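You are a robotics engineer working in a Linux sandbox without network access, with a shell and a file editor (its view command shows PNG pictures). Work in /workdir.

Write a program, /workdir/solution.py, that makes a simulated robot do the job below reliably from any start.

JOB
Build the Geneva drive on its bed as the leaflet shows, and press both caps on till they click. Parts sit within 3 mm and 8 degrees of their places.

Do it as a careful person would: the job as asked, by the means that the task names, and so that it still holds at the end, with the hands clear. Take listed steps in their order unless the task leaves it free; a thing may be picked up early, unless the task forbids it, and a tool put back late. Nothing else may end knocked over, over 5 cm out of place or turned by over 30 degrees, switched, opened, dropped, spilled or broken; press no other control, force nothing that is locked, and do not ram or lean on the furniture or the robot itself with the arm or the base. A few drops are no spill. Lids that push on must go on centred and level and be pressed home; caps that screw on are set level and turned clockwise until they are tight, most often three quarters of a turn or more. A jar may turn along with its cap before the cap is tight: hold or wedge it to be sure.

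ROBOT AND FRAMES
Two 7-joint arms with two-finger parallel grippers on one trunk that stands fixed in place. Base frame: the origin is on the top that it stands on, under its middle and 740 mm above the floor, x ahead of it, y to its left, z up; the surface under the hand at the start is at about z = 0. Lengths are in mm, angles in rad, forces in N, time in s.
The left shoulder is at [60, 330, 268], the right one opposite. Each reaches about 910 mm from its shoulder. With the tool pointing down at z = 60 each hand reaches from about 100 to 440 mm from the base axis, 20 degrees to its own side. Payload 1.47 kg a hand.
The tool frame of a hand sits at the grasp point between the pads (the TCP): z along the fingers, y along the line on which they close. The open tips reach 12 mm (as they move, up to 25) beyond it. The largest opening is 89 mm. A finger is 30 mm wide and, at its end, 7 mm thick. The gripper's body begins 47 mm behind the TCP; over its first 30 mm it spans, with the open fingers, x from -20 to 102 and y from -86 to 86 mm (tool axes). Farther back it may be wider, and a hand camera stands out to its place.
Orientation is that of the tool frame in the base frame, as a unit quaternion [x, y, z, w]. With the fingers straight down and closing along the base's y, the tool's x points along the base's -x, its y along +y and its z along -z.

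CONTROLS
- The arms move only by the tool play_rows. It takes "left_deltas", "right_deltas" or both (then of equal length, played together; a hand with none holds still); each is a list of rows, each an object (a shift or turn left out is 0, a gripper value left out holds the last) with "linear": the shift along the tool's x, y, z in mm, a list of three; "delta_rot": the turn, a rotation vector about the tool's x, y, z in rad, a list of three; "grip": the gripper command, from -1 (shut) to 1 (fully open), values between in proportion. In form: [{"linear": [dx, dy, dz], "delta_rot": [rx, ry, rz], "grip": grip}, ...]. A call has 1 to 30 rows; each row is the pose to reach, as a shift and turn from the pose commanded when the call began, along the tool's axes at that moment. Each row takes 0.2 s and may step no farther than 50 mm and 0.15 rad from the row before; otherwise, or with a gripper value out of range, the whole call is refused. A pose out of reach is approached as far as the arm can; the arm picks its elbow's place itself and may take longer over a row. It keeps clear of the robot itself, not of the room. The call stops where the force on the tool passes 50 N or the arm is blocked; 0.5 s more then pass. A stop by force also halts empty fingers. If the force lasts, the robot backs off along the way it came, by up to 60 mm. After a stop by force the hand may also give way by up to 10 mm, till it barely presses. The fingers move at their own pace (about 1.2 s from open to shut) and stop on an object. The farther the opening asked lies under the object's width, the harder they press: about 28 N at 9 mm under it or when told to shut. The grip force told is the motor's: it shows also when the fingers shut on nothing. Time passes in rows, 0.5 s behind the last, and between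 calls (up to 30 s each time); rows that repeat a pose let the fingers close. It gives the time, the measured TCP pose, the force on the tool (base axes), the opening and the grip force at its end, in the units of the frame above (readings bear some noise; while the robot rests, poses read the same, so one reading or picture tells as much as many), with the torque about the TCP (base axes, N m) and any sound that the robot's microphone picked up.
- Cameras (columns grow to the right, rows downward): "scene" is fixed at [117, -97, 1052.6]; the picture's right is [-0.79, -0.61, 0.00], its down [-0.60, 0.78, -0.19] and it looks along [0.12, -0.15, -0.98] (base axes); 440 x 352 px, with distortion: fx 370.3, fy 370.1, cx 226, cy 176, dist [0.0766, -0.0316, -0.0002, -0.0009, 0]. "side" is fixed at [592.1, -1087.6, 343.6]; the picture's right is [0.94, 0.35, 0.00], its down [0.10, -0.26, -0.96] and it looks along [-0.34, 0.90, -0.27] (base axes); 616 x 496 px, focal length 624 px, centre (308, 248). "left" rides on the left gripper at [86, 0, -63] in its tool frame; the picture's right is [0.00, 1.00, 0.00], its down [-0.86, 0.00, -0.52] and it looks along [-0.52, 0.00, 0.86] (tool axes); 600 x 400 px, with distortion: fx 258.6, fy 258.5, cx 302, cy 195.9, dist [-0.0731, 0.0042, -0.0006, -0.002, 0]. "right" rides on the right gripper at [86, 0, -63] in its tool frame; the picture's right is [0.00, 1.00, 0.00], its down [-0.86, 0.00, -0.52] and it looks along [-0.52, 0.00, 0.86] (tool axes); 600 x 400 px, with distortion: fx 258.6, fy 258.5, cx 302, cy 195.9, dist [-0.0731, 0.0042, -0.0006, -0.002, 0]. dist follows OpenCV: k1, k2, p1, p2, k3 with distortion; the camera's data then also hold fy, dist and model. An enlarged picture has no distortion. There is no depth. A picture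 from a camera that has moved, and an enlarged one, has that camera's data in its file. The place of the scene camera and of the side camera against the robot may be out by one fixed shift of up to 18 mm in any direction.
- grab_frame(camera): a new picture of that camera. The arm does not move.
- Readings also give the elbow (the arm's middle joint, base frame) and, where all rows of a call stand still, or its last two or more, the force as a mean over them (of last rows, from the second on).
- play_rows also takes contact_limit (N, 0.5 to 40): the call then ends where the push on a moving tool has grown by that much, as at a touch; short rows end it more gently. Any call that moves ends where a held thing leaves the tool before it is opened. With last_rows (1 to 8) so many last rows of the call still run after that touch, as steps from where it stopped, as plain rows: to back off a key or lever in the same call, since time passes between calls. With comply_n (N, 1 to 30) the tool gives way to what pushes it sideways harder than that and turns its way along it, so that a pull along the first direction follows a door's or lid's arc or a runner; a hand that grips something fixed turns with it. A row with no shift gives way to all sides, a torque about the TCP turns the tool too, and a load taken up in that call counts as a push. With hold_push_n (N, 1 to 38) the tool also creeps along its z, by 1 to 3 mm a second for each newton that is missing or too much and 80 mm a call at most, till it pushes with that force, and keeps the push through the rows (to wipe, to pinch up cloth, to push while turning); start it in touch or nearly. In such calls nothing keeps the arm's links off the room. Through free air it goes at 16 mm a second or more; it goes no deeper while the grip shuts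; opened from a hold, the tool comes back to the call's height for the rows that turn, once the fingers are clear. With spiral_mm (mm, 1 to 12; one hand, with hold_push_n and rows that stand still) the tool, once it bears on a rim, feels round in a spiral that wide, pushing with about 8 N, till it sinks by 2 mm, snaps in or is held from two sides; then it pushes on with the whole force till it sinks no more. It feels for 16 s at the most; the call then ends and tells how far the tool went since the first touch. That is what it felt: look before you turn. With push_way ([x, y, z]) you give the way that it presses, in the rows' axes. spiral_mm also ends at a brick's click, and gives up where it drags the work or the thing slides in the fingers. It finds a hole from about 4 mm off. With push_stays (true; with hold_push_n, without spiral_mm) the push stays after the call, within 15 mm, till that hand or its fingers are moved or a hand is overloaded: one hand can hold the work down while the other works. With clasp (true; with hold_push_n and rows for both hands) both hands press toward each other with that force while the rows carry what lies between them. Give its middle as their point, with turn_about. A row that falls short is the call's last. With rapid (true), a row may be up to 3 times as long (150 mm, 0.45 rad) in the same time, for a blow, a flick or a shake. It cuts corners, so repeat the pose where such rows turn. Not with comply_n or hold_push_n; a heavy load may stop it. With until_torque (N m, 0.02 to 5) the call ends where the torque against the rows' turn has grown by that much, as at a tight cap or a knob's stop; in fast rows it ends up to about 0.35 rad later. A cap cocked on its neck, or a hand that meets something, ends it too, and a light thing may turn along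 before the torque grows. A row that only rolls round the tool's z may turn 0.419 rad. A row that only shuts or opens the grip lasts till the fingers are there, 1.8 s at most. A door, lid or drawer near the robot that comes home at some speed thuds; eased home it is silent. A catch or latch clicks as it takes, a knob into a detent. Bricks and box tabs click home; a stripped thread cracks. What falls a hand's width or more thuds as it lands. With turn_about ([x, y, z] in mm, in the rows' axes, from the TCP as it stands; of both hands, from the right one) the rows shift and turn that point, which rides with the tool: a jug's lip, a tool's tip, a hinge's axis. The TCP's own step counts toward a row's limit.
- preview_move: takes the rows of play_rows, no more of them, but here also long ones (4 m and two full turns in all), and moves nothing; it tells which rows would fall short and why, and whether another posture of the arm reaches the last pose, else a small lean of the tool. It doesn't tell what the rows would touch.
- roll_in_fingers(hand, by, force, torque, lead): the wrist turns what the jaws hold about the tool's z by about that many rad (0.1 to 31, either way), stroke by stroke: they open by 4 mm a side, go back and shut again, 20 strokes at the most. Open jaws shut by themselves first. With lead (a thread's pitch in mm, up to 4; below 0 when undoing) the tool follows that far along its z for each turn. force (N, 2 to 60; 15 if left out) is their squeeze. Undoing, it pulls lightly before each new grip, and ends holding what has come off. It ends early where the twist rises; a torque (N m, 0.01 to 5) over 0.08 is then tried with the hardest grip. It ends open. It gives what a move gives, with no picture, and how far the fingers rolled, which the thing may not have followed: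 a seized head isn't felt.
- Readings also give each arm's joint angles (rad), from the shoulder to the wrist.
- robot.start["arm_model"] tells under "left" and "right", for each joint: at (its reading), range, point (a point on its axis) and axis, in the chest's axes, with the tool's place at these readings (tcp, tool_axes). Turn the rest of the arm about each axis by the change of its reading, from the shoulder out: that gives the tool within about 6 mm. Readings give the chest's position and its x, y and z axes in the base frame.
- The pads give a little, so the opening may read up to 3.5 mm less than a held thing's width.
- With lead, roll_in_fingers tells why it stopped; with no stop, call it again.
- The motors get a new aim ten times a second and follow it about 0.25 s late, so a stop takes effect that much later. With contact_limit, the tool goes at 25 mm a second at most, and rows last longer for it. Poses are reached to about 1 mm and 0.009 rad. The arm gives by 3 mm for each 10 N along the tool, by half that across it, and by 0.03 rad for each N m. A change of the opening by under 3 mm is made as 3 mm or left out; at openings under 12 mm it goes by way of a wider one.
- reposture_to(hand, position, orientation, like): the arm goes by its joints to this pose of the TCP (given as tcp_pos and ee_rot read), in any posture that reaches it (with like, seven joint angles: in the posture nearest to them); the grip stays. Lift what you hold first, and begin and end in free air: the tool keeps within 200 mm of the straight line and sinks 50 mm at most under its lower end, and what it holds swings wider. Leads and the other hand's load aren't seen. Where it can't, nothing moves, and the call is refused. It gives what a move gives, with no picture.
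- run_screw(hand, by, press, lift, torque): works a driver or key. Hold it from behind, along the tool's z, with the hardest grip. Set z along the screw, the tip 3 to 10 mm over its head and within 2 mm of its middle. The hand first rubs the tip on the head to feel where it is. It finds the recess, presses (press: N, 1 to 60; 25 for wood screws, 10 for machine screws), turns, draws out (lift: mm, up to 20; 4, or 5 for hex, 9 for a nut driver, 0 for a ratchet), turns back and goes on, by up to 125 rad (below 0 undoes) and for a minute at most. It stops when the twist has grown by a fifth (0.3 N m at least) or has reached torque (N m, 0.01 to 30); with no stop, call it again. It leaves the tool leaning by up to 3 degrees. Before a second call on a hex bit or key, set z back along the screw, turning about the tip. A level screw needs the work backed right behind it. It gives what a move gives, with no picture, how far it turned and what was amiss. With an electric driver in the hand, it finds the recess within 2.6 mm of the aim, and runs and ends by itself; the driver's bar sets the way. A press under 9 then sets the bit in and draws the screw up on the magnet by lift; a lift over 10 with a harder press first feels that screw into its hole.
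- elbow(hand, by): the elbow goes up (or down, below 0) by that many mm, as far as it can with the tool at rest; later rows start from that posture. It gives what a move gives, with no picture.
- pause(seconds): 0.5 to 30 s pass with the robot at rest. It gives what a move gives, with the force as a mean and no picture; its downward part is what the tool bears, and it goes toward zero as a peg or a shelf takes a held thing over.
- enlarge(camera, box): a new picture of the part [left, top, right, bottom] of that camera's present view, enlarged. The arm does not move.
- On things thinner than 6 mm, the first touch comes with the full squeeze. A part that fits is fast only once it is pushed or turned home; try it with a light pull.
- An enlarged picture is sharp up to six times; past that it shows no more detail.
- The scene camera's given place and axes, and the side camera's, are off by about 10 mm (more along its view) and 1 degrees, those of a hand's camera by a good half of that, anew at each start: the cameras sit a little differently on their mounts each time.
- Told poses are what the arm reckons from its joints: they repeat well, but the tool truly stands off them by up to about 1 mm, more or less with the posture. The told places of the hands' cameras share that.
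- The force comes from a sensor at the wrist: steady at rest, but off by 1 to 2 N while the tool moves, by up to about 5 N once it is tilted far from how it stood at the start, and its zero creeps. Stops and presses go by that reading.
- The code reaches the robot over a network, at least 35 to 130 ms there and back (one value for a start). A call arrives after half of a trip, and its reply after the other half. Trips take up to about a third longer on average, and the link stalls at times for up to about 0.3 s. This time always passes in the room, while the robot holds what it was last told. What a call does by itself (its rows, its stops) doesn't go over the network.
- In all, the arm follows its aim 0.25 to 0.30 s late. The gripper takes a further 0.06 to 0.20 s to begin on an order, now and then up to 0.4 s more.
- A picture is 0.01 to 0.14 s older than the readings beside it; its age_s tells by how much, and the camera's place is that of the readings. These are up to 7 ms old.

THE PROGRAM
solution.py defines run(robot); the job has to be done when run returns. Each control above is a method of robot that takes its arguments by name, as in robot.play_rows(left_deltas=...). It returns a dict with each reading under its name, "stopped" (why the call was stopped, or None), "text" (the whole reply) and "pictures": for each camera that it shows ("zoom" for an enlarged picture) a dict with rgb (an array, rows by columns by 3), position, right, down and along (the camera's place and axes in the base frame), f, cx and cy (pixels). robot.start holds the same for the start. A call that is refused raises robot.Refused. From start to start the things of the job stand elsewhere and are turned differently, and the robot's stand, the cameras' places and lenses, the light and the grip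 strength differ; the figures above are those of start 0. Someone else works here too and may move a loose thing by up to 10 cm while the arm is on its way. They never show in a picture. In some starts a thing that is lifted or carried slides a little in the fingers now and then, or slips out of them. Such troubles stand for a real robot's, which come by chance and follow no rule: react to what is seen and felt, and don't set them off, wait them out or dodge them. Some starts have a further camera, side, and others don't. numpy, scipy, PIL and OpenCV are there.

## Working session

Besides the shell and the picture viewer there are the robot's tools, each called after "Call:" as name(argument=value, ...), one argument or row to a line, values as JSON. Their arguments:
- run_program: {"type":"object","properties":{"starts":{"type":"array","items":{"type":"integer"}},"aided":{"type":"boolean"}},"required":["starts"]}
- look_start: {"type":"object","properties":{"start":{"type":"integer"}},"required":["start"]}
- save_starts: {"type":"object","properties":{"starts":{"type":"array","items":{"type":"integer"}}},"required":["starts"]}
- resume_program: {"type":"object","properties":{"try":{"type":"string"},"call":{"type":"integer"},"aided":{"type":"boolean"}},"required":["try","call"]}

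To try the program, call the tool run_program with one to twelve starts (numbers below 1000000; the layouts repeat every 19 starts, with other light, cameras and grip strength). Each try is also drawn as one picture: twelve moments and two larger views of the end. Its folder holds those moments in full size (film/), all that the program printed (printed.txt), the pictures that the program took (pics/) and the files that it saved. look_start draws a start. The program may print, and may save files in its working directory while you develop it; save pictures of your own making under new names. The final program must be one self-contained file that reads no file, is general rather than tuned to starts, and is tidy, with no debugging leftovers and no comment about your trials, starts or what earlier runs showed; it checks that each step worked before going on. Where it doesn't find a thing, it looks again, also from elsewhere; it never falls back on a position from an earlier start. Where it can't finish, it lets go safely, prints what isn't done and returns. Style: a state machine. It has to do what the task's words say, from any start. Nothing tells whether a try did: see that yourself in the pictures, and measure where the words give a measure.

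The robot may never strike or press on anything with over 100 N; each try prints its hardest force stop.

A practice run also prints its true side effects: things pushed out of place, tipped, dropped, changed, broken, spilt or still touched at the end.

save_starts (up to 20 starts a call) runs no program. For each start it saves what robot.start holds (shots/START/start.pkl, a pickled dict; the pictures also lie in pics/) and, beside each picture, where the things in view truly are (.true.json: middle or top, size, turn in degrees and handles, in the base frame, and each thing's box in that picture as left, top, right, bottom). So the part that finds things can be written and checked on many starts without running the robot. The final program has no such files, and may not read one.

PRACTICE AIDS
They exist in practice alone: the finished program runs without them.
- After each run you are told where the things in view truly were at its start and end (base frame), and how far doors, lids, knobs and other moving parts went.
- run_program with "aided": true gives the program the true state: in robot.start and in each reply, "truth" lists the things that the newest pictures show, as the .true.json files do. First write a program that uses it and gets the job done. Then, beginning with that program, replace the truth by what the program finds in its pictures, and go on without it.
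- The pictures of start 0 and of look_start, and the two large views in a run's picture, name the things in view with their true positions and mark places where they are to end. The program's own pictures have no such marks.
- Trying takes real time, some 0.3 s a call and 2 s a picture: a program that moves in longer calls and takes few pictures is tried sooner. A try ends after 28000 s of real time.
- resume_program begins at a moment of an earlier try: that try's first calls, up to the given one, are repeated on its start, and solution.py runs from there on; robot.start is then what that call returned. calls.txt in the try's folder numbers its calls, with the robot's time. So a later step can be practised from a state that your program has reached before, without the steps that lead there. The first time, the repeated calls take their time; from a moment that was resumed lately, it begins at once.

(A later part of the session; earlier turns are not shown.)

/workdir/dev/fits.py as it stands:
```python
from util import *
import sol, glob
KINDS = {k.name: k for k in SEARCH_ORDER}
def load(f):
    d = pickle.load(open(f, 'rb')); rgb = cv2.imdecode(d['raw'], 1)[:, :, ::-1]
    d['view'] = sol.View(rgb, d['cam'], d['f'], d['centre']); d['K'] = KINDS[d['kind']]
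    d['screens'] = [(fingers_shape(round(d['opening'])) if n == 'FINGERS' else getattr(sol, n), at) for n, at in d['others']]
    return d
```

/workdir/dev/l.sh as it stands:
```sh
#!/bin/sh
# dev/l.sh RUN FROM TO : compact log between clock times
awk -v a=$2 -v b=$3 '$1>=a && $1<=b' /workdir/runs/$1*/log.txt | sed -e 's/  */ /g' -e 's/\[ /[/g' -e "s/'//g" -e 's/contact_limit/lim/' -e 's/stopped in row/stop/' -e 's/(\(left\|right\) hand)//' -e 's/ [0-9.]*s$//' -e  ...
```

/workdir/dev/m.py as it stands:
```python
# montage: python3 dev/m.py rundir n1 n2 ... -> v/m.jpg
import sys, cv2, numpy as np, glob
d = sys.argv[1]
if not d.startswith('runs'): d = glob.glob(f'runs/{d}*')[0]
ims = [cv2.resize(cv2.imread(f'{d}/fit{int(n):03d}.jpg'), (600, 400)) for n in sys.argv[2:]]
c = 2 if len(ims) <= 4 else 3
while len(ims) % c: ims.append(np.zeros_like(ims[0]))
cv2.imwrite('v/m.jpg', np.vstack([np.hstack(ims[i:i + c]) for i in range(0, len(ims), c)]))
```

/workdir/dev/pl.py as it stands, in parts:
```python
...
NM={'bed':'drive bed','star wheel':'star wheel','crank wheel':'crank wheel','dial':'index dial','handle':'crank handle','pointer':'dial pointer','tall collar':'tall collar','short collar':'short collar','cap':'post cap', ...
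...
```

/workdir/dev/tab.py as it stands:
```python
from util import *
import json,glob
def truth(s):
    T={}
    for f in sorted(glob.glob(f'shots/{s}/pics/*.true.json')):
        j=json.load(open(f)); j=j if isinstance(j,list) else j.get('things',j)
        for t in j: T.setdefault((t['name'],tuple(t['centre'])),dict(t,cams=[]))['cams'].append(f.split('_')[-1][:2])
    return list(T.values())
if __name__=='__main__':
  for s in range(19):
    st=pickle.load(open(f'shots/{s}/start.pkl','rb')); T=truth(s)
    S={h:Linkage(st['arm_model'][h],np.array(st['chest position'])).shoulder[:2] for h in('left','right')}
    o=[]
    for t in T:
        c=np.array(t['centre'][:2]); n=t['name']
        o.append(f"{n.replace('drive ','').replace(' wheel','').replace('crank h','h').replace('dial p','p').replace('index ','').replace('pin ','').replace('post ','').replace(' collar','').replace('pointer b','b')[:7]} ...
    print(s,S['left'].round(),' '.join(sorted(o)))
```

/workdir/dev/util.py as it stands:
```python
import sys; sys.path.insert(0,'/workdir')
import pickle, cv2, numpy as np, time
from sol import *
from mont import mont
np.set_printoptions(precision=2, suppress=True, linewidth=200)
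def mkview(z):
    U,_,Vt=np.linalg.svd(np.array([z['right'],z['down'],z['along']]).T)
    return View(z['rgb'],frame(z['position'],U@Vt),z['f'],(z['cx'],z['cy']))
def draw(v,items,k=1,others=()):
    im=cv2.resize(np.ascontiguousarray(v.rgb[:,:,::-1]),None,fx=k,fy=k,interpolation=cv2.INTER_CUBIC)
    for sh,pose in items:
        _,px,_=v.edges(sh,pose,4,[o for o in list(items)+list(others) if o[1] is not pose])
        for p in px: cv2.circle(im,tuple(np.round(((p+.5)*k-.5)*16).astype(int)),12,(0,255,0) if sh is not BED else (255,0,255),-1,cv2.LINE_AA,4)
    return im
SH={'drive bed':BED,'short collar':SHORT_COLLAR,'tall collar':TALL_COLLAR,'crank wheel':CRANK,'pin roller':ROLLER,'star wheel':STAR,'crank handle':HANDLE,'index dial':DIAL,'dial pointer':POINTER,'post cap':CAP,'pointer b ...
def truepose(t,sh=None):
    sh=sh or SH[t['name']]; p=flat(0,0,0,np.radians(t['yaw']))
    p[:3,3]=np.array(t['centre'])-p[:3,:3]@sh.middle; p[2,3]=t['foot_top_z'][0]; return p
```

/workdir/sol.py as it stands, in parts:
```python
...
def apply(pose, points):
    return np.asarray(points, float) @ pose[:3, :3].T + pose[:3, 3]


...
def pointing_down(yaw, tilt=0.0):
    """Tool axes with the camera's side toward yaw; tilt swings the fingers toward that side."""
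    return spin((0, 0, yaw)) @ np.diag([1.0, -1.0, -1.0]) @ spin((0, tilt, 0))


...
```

View /workdir/v/m.jpg

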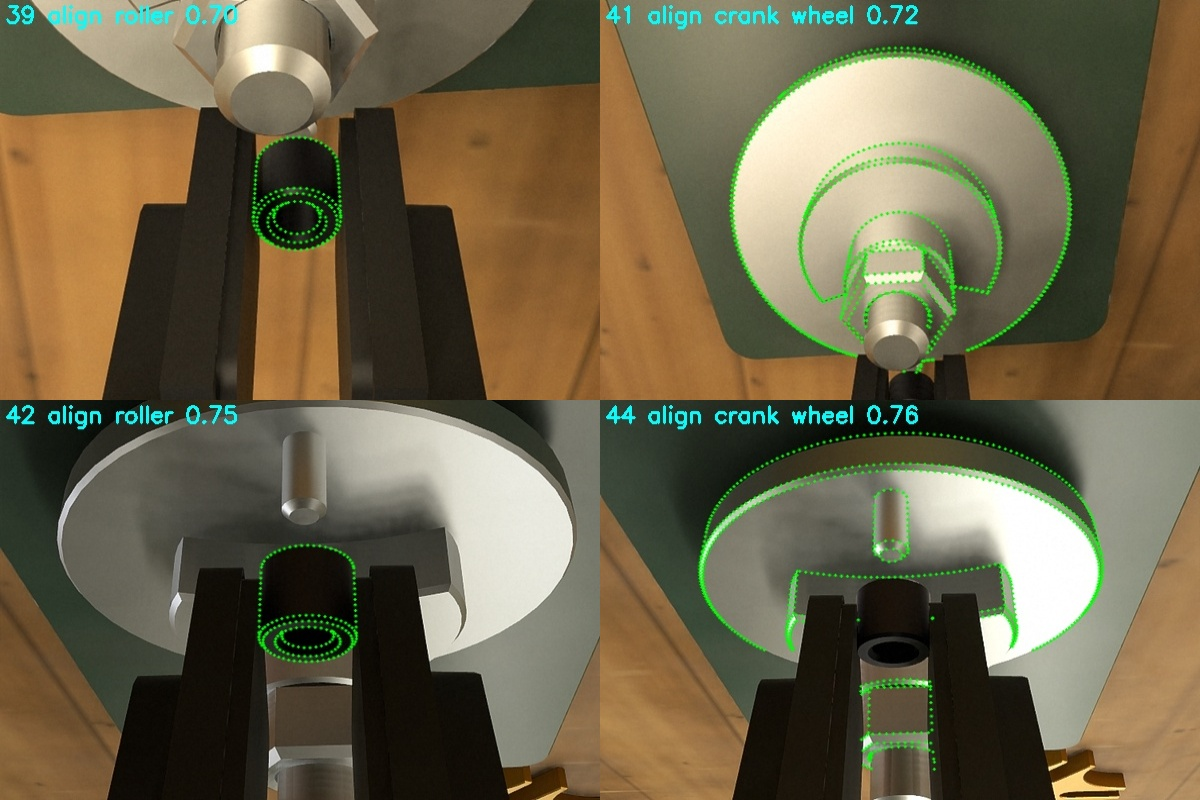

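```bash
cd /workdir; python3 dev/s.py 018 | grep -v "^  " | cut -c1-250; cat > dev/inh.py <<'E'
# true and estimated in-hand pose (tool axes) along the states
from fits import *
from pl import NM
import collections
S=collections.defaultdict(list)
for dd in sorted(glob.glob(f'runs/{sys.argv[1]}_*')):
    base=None
    for f in sorted(glob.glob(dd+'/fit*.pkl')):
        d=pickle.load(open(f,'rb')); K=KINDS[d['kind']]
        if d['kind']=='bed' and d['state']!='align' or d['tool'] is None or not d['truth']: continue
        T=[t for t in d['truth'] if t['name']==NM[d['kind']]]
        if not T: continue
        m=apply(d['pose'],K.shape.middle); t=min(T,key=lambda t:norm(m-t['centre']))
        ax=pointing_down(np.arctan2(d['tool'][0,1],-d['tool'][1,1]))*(1,1,-1)
        e=(m-t['centre'])@ax; loc=(np.array(t['centre'])-d['tool'][:3,3])@d['tool'][:3,:3]
        held=d['args'][0]==5
        if norm(e)<5: S[d['kind'],d['state']+('H' if held else '')].append(e)
        if d['state']=='grasp': base=(d['kind'],np.array(t['centre']))
        if held and d['state']=='carry': base=(d['kind'],loc)
        if held and d['state']!='carry' and (norm(loc-base[1])>1.8 or t['tilt']>3): print(f[5:],d['kind'],d['state'],'slid',loc-base[1],t['tilt'])
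        if held and d['state']=='carry' and norm(m-apply(d['start'],K.shape.middle))>2: print(f[5:],d['kind'],'moved',(m-apply(d['start'],K.shape.middle))@d['tool'][:3,:3],t['tilt'])
for k in sorted(S):
    if k[1] in ('grasp','alignH','align'): print(k,len(S[k]),np.mean(S[k],0),np.std(S[k],0))
E
python3 dev/inh.py 018
```

```text
0 END 449.4 shor(-1.7,0.4,-1.6) tall(-0.6,0.7,0.0) cran(0.2,0.9,-0.9) roll(-0.9,0.1,-1.1) star(-0.6,-0.1,0.8) hand(0.8,-0.2,-0.7) dial(-0.5,-0.3,-0.2) poin(-1.3,-0.1,-0.2) cap @(-1.5,0.5,-0.2) cap @(-0.8,0.8,0.8)
1 END 561.1 shor(-0.6,0.1,-0.3) tall(-0.7,0.6,-0.4) cran~(-0.8,0.3,-0.3) roll@(-0.6,3.1,-2.3) star(-0.2,-0.4,0.7) hand(-0.0,0.2,-0.0) dial(-0.7,0.4,-0.1) poin(-1.6,-0.2,-0.5) cap @(-0.8,0.2,0.6) cap @(-0.2,-0.6,0.9)
2 END 145.5 
3 END 680.0 shor(-0.2,0.5,-0.5) tall(-1.1,0.2,-0.1) cran(-0.4,0.1,0.1) roll@(12.0,-1.0,-3.6)
4 END 514.7 shor(-0.6,-0.0,1.9) tall(-0.1,-0.2,0.0) cran(0.0,0.4,-0.8) roll(-2.3,-0.6,-1.8) star(0.5,-0.3,0.5) hand(-0.1,0.1,-0.3) dial(0.1,0.4,-0.1) poin(-1.0,0.0,-0.2) cap (-0.3,0.3,0.8) cap (-1.4,-0.3,1.2)
5 END 370.8 shor(-1.7,0.3,-1.2) tall(-1.1,0.3,-0.3) cran(-0.6,0.2,-0.7) roll@(7.5,1.5,-2.7)
6 END 714.8 shor(-1.2,0.5,-1.4) tall(-0.9,-0.3,-1.0) cran(0.2,0.5,-0.5) roll(-1.0,0.0,-1.7) star(-0.2,-0.4,0.1) hand(-0.0,0.6,-0.6) dial(-0.1,-0.4,-0.3) poin(-1.3,0.3,-0.1) cap @(-2.6,0.2,1.4) cap @(3.4,0.3,0.6)
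7 END 557.2 shor(-0.6,-0.1,-1.1) tall(-0.8,0.3,-0.3) cran(-0.8,-0.6,-0.2) roll(-1.4,0.0,-1.3) star(0.7,-0.7,-1.2) hand(0.1,-0.6,0.4) dial(-0.1,0.2,0.3) poin(-1.1,-0.0,-0.3) cap (-0.0,0.3,0.4) cap @(-1.6,-0.3,1.1)
018_start1/fit033.pkl crank wheel moved [0.26 1.   2.19] 1
018_start4/fit016.pkl short collar insert slid [-0.43 -0.59 -2.03] 12
018_start4/fit017.pkl short collar moved [-4.42  0.01 -0.6 ] 12
018_start4/fit019.pkl short collar align slid [-0.29 -0.07  0.14] 12
018_start4/fit021.pkl short collar insert slid [-0.25 -0.34  0.56] 11
018_start6/fit077.pkl pointer moved [-1.26  0.45  1.61] 0
018_start6/fit094.pkl cap moved [1.55 0.2  5.39] 0
018_start7/fit056.pkl handle set_down slid [-463.77  306.3   -12.76] 0
018_start7/fit089.pkl cap moved [-0.78  0.53  1.99] 1
('bed', 'align') 60 [0.15 0.38 1.55] [0.78 0.56 0.4 ]
('cap', 'alignH') 10 [-1.08  0.71 -0.97] [0.22 0.52 0.38]
('cap', 'grasp') 10 [-0.74  0.82 -1.11] [0.39 0.58 0.54]
('crank wheel', 'align') 12 [-0.36  0.52 -0.79] [0.31 0.61 0.38]
('crank wheel', 'alignH') 7 [-0.4   0.34 -0.29] [0.5  0.57 0.45]
('crank wheel', 'grasp') 7 [-0.45  0.44 -0.79] [0.35 0.75 0.31]
('dial', 'alignH') 5 [-0.3   0.7  -0.23] [0.32 0.68 0.2 ]
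('dial', 'grasp') 5 [-0.12  0.88 -0.19] [0.44 0.23 0.31]
('handle', 'alignH') 5 [-0.16  0.71 -0.42] [0.27 0.32 0.49]
('handle', 'grasp') 7 [-0.29  0.62 -0.12] [0.45 0.6  0.32]
('pointer', 'alignH') 5 [-1.07  0.58 -0.54] [0.64 0.59 0.7 ]
('pointer', 'grasp') 5 [ 0.65  0.5  -0.2 ] [0.71 0.52 0.28]
('roller', 'alignH') 7 [-2.22  0.42 -1.42] [0.62 0.54 0.34]
('roller', 'grasp') 7 [-1.3   0.35 -0.84] [0.68 0.49 0.25]
('short collar', 'alignH') 9 [-1.07  0.47 -0.76] [1.12 0.57 0.75]
('short collar', 'grasp') 7 [-0.07  0.32 -0.03] [0.5  0.61 0.38]
('star wheel', 'align') 5 [ 0.11  0.58 -0.05] [0.28 0.44 0.12]
('star wheel', 'alignH') 5 [-0.09  0.33 -0.41] [0.17 0.85 0.16]
('star wheel', 'grasp') 6 [ 0.06  0.63 -0.13] [0.27 0.5  0.25]
('tall collar', 'alignH') 7 [-1.2   0.41 -0.57] [0.4  0.73 0.33]
('tall collar', 'grasp') 7 [-0.26  0.4  -0.69] [0.5  0.56 0.34]
```

```bash
cd /workdir; cat > dev/inh2.py <<'E'
# true in-hand change between grasp and carry (horizontal along tool x, y, vertical)
from fits import *
from pl import NM
import collections
S=collections.defaultdict(list)
for dd in sorted(sum((glob.glob(f'runs/{a}_*') for a in sys.argv[1:]),[])):
    if dd.endswith('016_start2'): continue
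    e0=None
    for f in sorted(glob.glob(dd+'/fit*.pkl')):
        d=pickle.load(open(f,'rb')); K=KINDS[d['kind']]
        if d['kind']=='bed' or d['tool'] is None or not d['truth']: continue
        T=[t for t in d['truth'] if t['name']==NM[d['kind']]]
        if not T: continue
        m=apply(d['pose'],K.shape.middle); t=min(T,key=lambda t:norm(m-t['centre']))
        ax=pointing_down(np.arctan2(d['tool'][0,1],-d['tool'][1,1]))*(1,1,-1)
        if d['state']=='grasp': e0=(m-t['centre'])@ax
        if d['args'][0]==5 and d['state']=='carry' and e0 is not None:
            s=(t['centre']-apply(d['start'],K.shape.middle))@ax+e0; e0=None; S[d['kind']].append(s)
            if norm(s[[0,2]])>1.9 or t['tilt']>2: print(f[5:],d['kind'],s,'part tilt',t['tilt'],'tool tilt %.0f'%np.degrees(np.arcsin(d['tool'][2,0])))
for k in S: print(k,len(S[k]),np.median(S[k],0),np.std(S[k],0))
E
python3 dev/inh2.py 015 016 018
```

```text
018_start1/fit033.pkl crank wheel [-0.69  2.18 -2.9 ] part tilt 1 tool tilt -0
018_start6/fit094.pkl cap [ 2.07 -0.56 -5.2 ] part tilt 0 tool tilt -1
018_start7/fit059.pkl handle [-2.02  1.44 -1.84] part tilt 4 tool tilt 1
018_start7/fit089.pkl cap [ 0.16  1.36 -2.13] part tilt 1 tool tilt 22
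short collar 12 [0.15 0.3  0.15] [0.58 0.63 0.28]
tall collar 9 [ 0.18  0.09 -0.3 ] [0.54 0.52 0.25]
crank wheel 8 [-0.44  0.2  -0.4 ] [0.54 0.87 0.88]
roller 8 [-0.05  0.26  0.1 ] [0.46 0.58 0.38]
star wheel 6 [0.19 0.3  0.45] [0.39 0.44 0.36]
handle 6 [-0.2   0.73  0.3 ] [0.75 0.83 0.83]
dial 5 [-0.19  0.9   0.13] [0.4  0.35 0.3 ]
pointer 5 [ 0.16  0.33 -0.54] [0.29 0.48 0.45]
cap 10 [ 0.25  0.87 -0.4 ] [0.75 0.69 1.59]
```

```bash
cd /workdir; grep -n "!!" runs/018_start6/log.txt | head -3 | cut -c1-90;  t=$(grep "!!" runs/018_start6/log.txt | head -1 | awk '{print $1}'); dev/l.sh 018_start6 $(python3 -c "print($t-42)") $(python3 -c "print($t+48)") 170 | grep -v "bed 0\|crank wheel 0"
```

```text
335: 412.6 #311 !! Trouble it sits 0.2 mm high and 0 degrees off
380: 465.3 #353 !! Trouble it hasn't clicked
389: 473.0 #359 !! Trouble it is not where it was
 374.6 #283 play r 8 [-1.2 -0.8 109. ] {lim: 5} p [457.3 -93.3 26.4] F [0.6 -0.2 0.9] o 30.4 
 374.6 #284 fit84 cap 0.84 moved [-0.3 -0.1 -0.1] [0.4 0.5 3.3] err [-0.7 -0.9 -1.6] 0.0 tilt 0
 375.6 #285 play r 1 [0.4 0.7 -0.2] p [457.2 -93.4 26.5] F [0.5 -0.2 0.7] o 30.4 
 377.2 #286 play r 2 [0. -0. 0.] p [457.9 -94. 26.6] F [0.7 -0.3 0.6] o 20.0 
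 379.6 #287 play r 9 [-0.2 -0.1 -108.7] p [458.2 -93.8 136. ] F [0.4 -0.5 0.6] o 20.0 
 379.6 #287 CARRY cap 
 381.8 #289 play r 7 [-178.1 88.5 -7.9] p [280.2 -182.4 144.7] F [0.3 -0.7 0.4] o 20.0 
 381.8 #290 fit85 cap 0.85 moved [-0.3 -0.8 -0.2] [-0.3 0.1 0.4] err [-1.2 -1.3 -1.7] 0.0 tilt 1
 381.8 #291 ALIGN cap 
 383.0 #292 play r 1 [1. -0.5 9.4] p [281.5 -181.7 135.1] F [0.8 -0.5 0.7] o 20.0 rel [0.3 0.5 40.2] [-0. 0.1 0. ]
 384.6 #294 play r 2 [-0.6 -0.4 22.7] {lim: 5} p [280.4 -181.8 112.3] F [0.6 -0.5 0.8] o 20.0 rel [-0.6 0.1 17.4] [0.1 -0.1 0. ]
 384.6 #295 fit87 cap 0.84 moved [-0. 0.3 0.3] [0. 0.1 -1.4] err [-1.1 -1.1 -0.9] 0.0 tilt 1
 386.2 #297 play r 3 [3. -0.3 5.4] {lim: 5} p [283.5 -179.1 107.6] F [0.4 -0.4 1. ] o 20.0 rel [1. -0.5 13.1] [-0.2 -0. 0.1]
 386.2 #297 INSERT cap 
 389.4 #298 play r 13 [-0.1 0. 12.1] {comply_n: 1, lim: 14} p [284.3 -178.8 101.1] F [1.6 -1.4 10.5] o 20.0 rel [1.7 -0.5 6.6] [-0. 0.3 0.1]
 398.0 #299 play r 3 [0. 0. -0.] {hold_push_n: 8, spiral_mm: 4} p [281.1 -182. 95.7] F [-1.2 -0.9 8.4] o 20.0 stop 3 : it sank and bears again, or is held from two sides 
 399.2 #300 play r 5 [-0. 0.1 4.2] {comply_n: 1, lim: 5} p [281.1 -182. 95.9] F [0.8 -0.1 1.2] o 20.0 stop 4 : LIMIT; the commanded pose now lies on the rows line, as far
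 399.2 #300 RELEASE cap 
 400.8 #301 play r 2 [0. 0. 0.] p [281.1 -182. 95.8] F [0.9 -0.2 0.6] o 31.2 rel [-2.6 0.2 1.3] [1.1 0.8 -1.3]
 402.0 #302 play r 3 [0.1 -1.1 -38.8] p [281.2 -181.9 135. ] F [0.4 -0.3 0.7] o 31.2 
 402.0 #302 PRESS cap 
 403.6 #303 play r 2 [0. 0. 0.] p [281.2 -181.8 134.9] F [0.5 -0.2 0.6] o 0.0 
 404.4 #304 play r 1 [1.6 -0.4 7.2] p [281.7 -180.9 127.6] F [0.4 -0.4 0.6] o 0.0 
 405.6 #305 play r 2 [0.8 0. 13.9] {lim: 5} p [282.7 -180.1 113.5] F [0.7 -0.5 0.6] o 0.0 
 407.0 #306 play r 6 [-0.5 0.2 11.8] {lim: 3} p [282.7 -180.1 111. ] F [0.5 -0.6 1. ] o 0.0 stop 4 : LIMIT; the commanded pose now lies on the rows line, as far along as 
 409.2 #307 play r 8 [-0. 0. 0.] {hold_push_n: 10} p [283. -180.7 107.3] F [-2. -1.7 8. ] o 0.0 {heard: snap} 
 410.4 #308 play r 3 [-0.1 -0.1 -35. ] p [282.7 -180.8 139. ] F [0.1 -0.3 0.2] o 0.0 
 410.4 #308 CHECK cap 
 412.6 #309 play r 2 [0. -0. 0.] p [282.8 -180.7 138.9] F [0.3 -0.4 0.2] o 88.8 
 412.6 #311 fit90 cap 0.80 moved [-2.5 -2. 0.2] [-0.7 0.4 -2.8] err [-0.5 -0. -1.3] 0.0 tilt 0
 412.6 #311 !! Trouble it sits 0.2 mm high and 0 degrees off
 412.6 #311 RECOVER cap 
 415.1 #312 paus r 0 {seconds: 1.5} p [282.8 -180.7 138.9] F [0.2 -0.4 0.3] o 88.8 
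 415.1 #312 RELOCATE cap 
 416.9 #314 play r 5 [81. -10.6 -80.4] p [350. -134.5 219.6] F [0.3 -0.4 0.5] o 88.8 
 416.9 #318 stock91 
 416.9 #318 CHOOSE cap 
 416.9 #318 APPROACH cap right pick [264.9 9.1 -1.1] place [267.9 -3. ]
 419.7 #320 play r 5 [-84.3 -0.8 84.7] p [279.6 -181.3 134.4] F [0.5 -0.1 0.6] o 88.8 
 419.7 #321 fit92 cap 0.85 moved [0.1 -0.1 0. ] [0.1 0. 0.4] err [-0.4 -0.1 -1.3] 0.0 tilt 0
 419.7 #321 GRASP cap 
 421.3 #322 play r 1 [0.2 0.5 -0.5] p [279.8 -180.9 134.3] F [0.7 -0.2 0.8] o 30.4 
 423.6 #324 play r 6 [0.2 0.6 39.4] {lim: 5} p [280.3 -182.6 95.3] F [0.7 -0.2 0.9] o 30.4 
 423.6 #325 fit93 cap 0.83 moved [0.1 0.1 0.2] [0.3 -0.1 -1.8] err [-0.4 -0. -1.1] 0.0 tilt 0
 424.6 #326 play r 1 [0.2 -0.8 0.2] p [279.6 -181.8 95.7] F [0.6 -0.1 0.6] o 30.4 
 426.3 #327 play r 2 [0. -0. 0.] p [279.6 -181.9 95.6] F [0.9 -0.4 0.7] o 20.0 
 428.1 #328 play r 6 [-0.3 0.1 -40. ] p [279.9 -181.2 135.9] F [0.5 0.1 0.6] o 20.0 {heard: pop} 
 428.1 #328 CARRY cap 
 429.6 #330 play r 4 [2.4 0.4 -9.5] p [282.1 -179.4 144.8] F [0.5 0. 0.8] o 20.0 
 429.6 #331 fit94 cap 0.81 moved [1.4 0.6 -5.4] [-0.5 0.2 0.3] err [-0.5 -0.9 -1.3] 0.0 tilt 0
 429.6 #332 ALIGN cap 
 430.8 #333 play r 1 [-4.5 0.7 3.8] p [279.1 -182.6 140.9] F [0.4 0.1 0.6] o 20.0 rel [0.5 0.3 40.2] [0.3 -0.1 -0.1]
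 432.4 #335 play r 2 [-0.5 -0.4 22.7] {lim: 5} p [278.2 -183.8 117.9] F [0.7 -0.6 0.5] o 20.0 rel [-0.9 0.9 17.2] [0.3 -0.1 -0.1]
 432.4 #336 fit96 cap 0.79 moved [-0.3 -0.1 -0.1] [-0.1 0.2 0.2] err [-0.2 -1. -1.3] 0.0 tilt 1
 434.1 #338 play r 3 [3.6 -1.1 4.9] {lim: 5} p [280.7 -179.8 113.8] F [0.4 -0.2 0.4] o 20.0 rel [0.7 -0.7 13.2] [-0.4 -0.2 0.2]
 434.1 #338 INSERT cap 
 437.3 #339 play r 13 [0. -0.1 12.2] {comply_n: 1, lim: 14} p [283.2 -178.3 105.8] F [2.7 0.1 8.1] o 20.0 rel [3.5 -0.7 5.2] [-0.4 -0.1 0.2]
 444.6 #340 play r 3 [0. 0. 0.] {hold_push_n: 8, spiral_mm: 4} p [283.6 -179.9 101.2] F [0.8 -0.3 8.1] o 20.0 stop 3 : it sank and bears again, or is held from two sides 
 445.8 #341 play r 4 [0. 0. 3.6] {comply_n: 1, lim: 5} p [284.1 -179.6 101.2] F [0.9 -0.4 0.8] o 20.0 stop 3 : LIMIT; the commanded pose now lies on the rows line, as far
 445.8 #341 RELEASE cap 
 447.0 #342 play r 2 [-0. 0. 0.] p [284.1 -179.6 101.1] F [0.8 -0.5 0.5] o 30.8 rel [3.4 0.3 0.5] [0.2 0.7 0.1]
 448.2 #343 play r 3 [-0.3 -0.3 -39.6] p [283.8 -179.7 140.3] F [0.5 -0.1 0.2] o 31.2 
 448.2 #343 PRESS cap 
 449.8 #344 play r 2 [-0. 0. 0.] p [283.9 -179.6 140.6] F [0.5 -0.2 0.4] o 0.0 
 450.7 #345 play r 1 [-1.7 -0.2 13.7] p [282.1 -180.3 126.7] F [0.9 0. 0.8] o 0.0 
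 451.8 #346 play r 2 [0. 0.1 13.8] {lim: 5} p [282.4 -180.7 113.4] F [1. -0.6 0.8] o 0.0 
 453.0 #347 play r 7 [-0. -0.4 12.5] {lim: 3} p [282.8 -180.4 112.6] F [0.3 -0.1 1.4] o 0.0 stop 3 : LIMIT; the commanded pose now lies on the rows line, as far along as 
 455.2 #348 play r 8 [0. 0. -0.] {hold_push_n: 10} p [284.1 -179.5 112.2] F [-0.6 -1.1 9.5] o 0.0 
 457.4 #349 play r 8 [-0. 0. 0.] {hold_push_n: 20} p [285.8 -177.9 112.5] F [-1.1 -2.3 19. ] o 0.0 
 459.7 #350 play r 8 [0. 0. 0.] {hold_push_n: 30} p [289. -176.2 112.5] F [-0.6 -2.3 28.6] o 0.0 
```

```bash
cd /workdir; grep -h "fit.* bed" runs/018_start6/log.txt | awk '{$1="";$2="";print}' | cut -c1-110 | tail -22 | head -14;  python3 dev/m.py 018_start6 85 86 87 88
```

```text
  fit31 bed 0.62 moved [-0.1 -0. -0.1] [-0. 0. 0.] err [-0.5 -0.8 1.7] -0.0 tilt 0 0.2s
  fit32 bed 0.66 moved [ 0. -0.2 -0.3] [-0.1 -0. -0.1] err [-0.5 -1.1 1.4] -0.1 tilt 0 0.2s
  fit37 bed 0.77 moved [0.4 0.8 0.6] [-0.4 0.1 0.2] err [-0. -0.3 2. ] 0.1 tilt 0 0.1s
  fit40 bed 0.79 moved [ 0.3 0. -0.3] [-0. 0. -0.1] err [ 0.3 -0.3 1.8] 0.1 tilt 0 0.1s
  fit42 bed 0.75 moved [-0.5 0.1 0.2] [ 0.1 -0. -0.1] err [-0.2 -0.1 2. ] -0.0 tilt 0 0.1s
  fit48 bed 0.82 moved [-0.7 -0.8 -0.3] [-0.1 0. 0. ] err [-0.8 -0.9 1.7] 0.0 tilt 0 0.1s
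  fit50 bed 0.85 moved [0.1 0.1 0.1] [ 0. 0. -0.1] err [-0.7 -0.8 1.8] -0.1 tilt 0 0.1s
  fit51 bed 0.77 moved [-0. 0.1 -0.1] [ 0.2 -0.2 0.1] err [-0.7 -0.7 1.7] 0.1 tilt 0 0.1s
  fit56 bed 0.61 moved [2.1 2. 0.9] [-0.1 0.5 0.1] err [1.4 1.3 2.6] 0.1 tilt 0 0.1s
  fit59 bed 0.62 moved [ 0.4 0.3 -0.1] [0.1 0.1 0.1] err [1.8 1.6 2.5] 0.2 tilt 0 0.1s
  fit61 bed 0.67 moved [-2.3 -2. -0.4] [-0. -0.6 -0. ] err [-0.5 -0.5 2. ] 0.1 tilt 0 0.1s
  fit67 bed 0.71 moved [ 0.1 -0.3 -0.1] [ 0.2 -0.1 -0.2] err [-0.4 -0.8 1.9] -0.1 tilt 0 0.2s
  fit70 bed 0.77 moved [-0.1 -0.1 -0.4] [-0.2 0.1 0. ] err [-0.5 -0.9 1.5] -0.0 tilt 0 0.1s
  fit72 bed 0.72 moved [-0.1 0.1 0. ] [ 0.1 -0.1 -0.1] err [-0.6 -0.8 1.5] -0.1 tilt 0 0.2s
```

View /workdir/v/m.jpg

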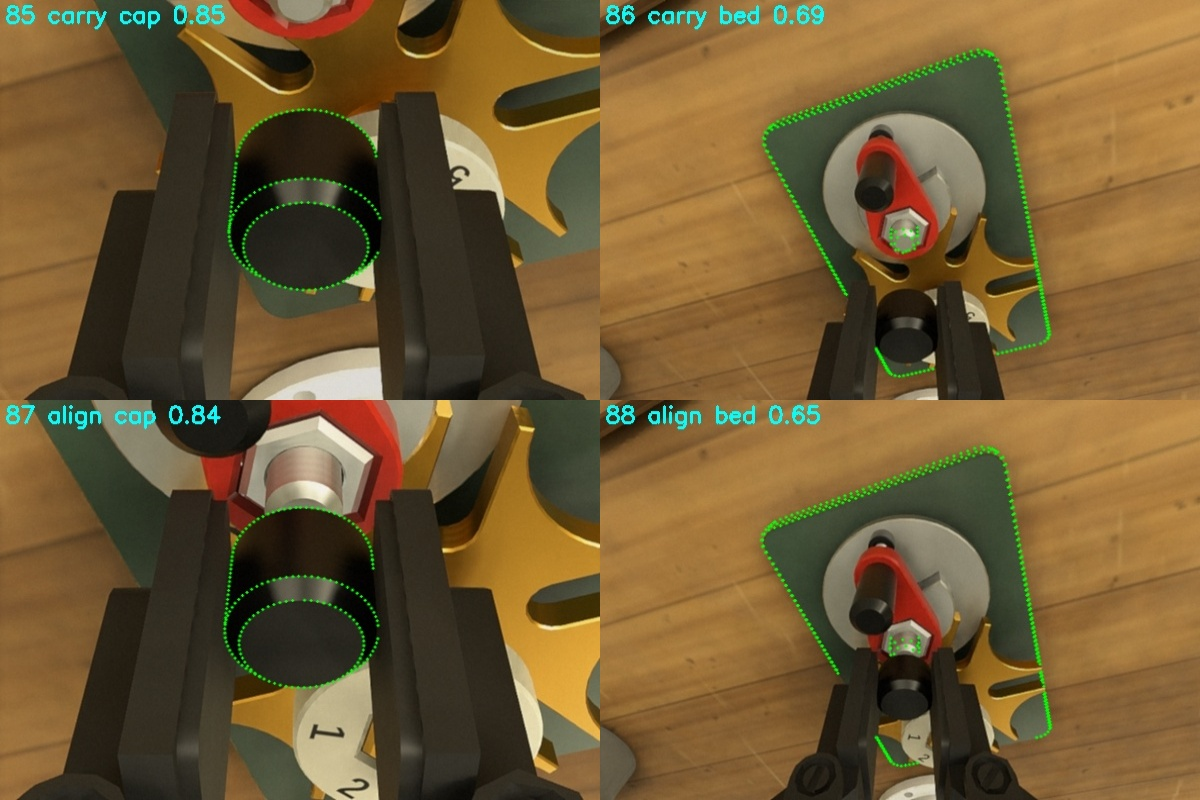

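```bash
cd /workdir; wc -l src/*.py dev/wrap.py
```

```text
   19 src/00_head.py
  180 src/10_shapes.py
   45 src/15_parts.py
   42 src/17_kinds.py
   62 src/20_vision.py
   83 src/22_fit.py
   39 src/24_camera.py
  103 src/26_find.py
  116 src/30_arm.py
  105 src/32_move.py
  263 src/40_bench.py
   74 src/45_pilot.py
  112 src/50_look.py
  376 src/60_build.py
   75 dev/wrap.py
 1694 total
```

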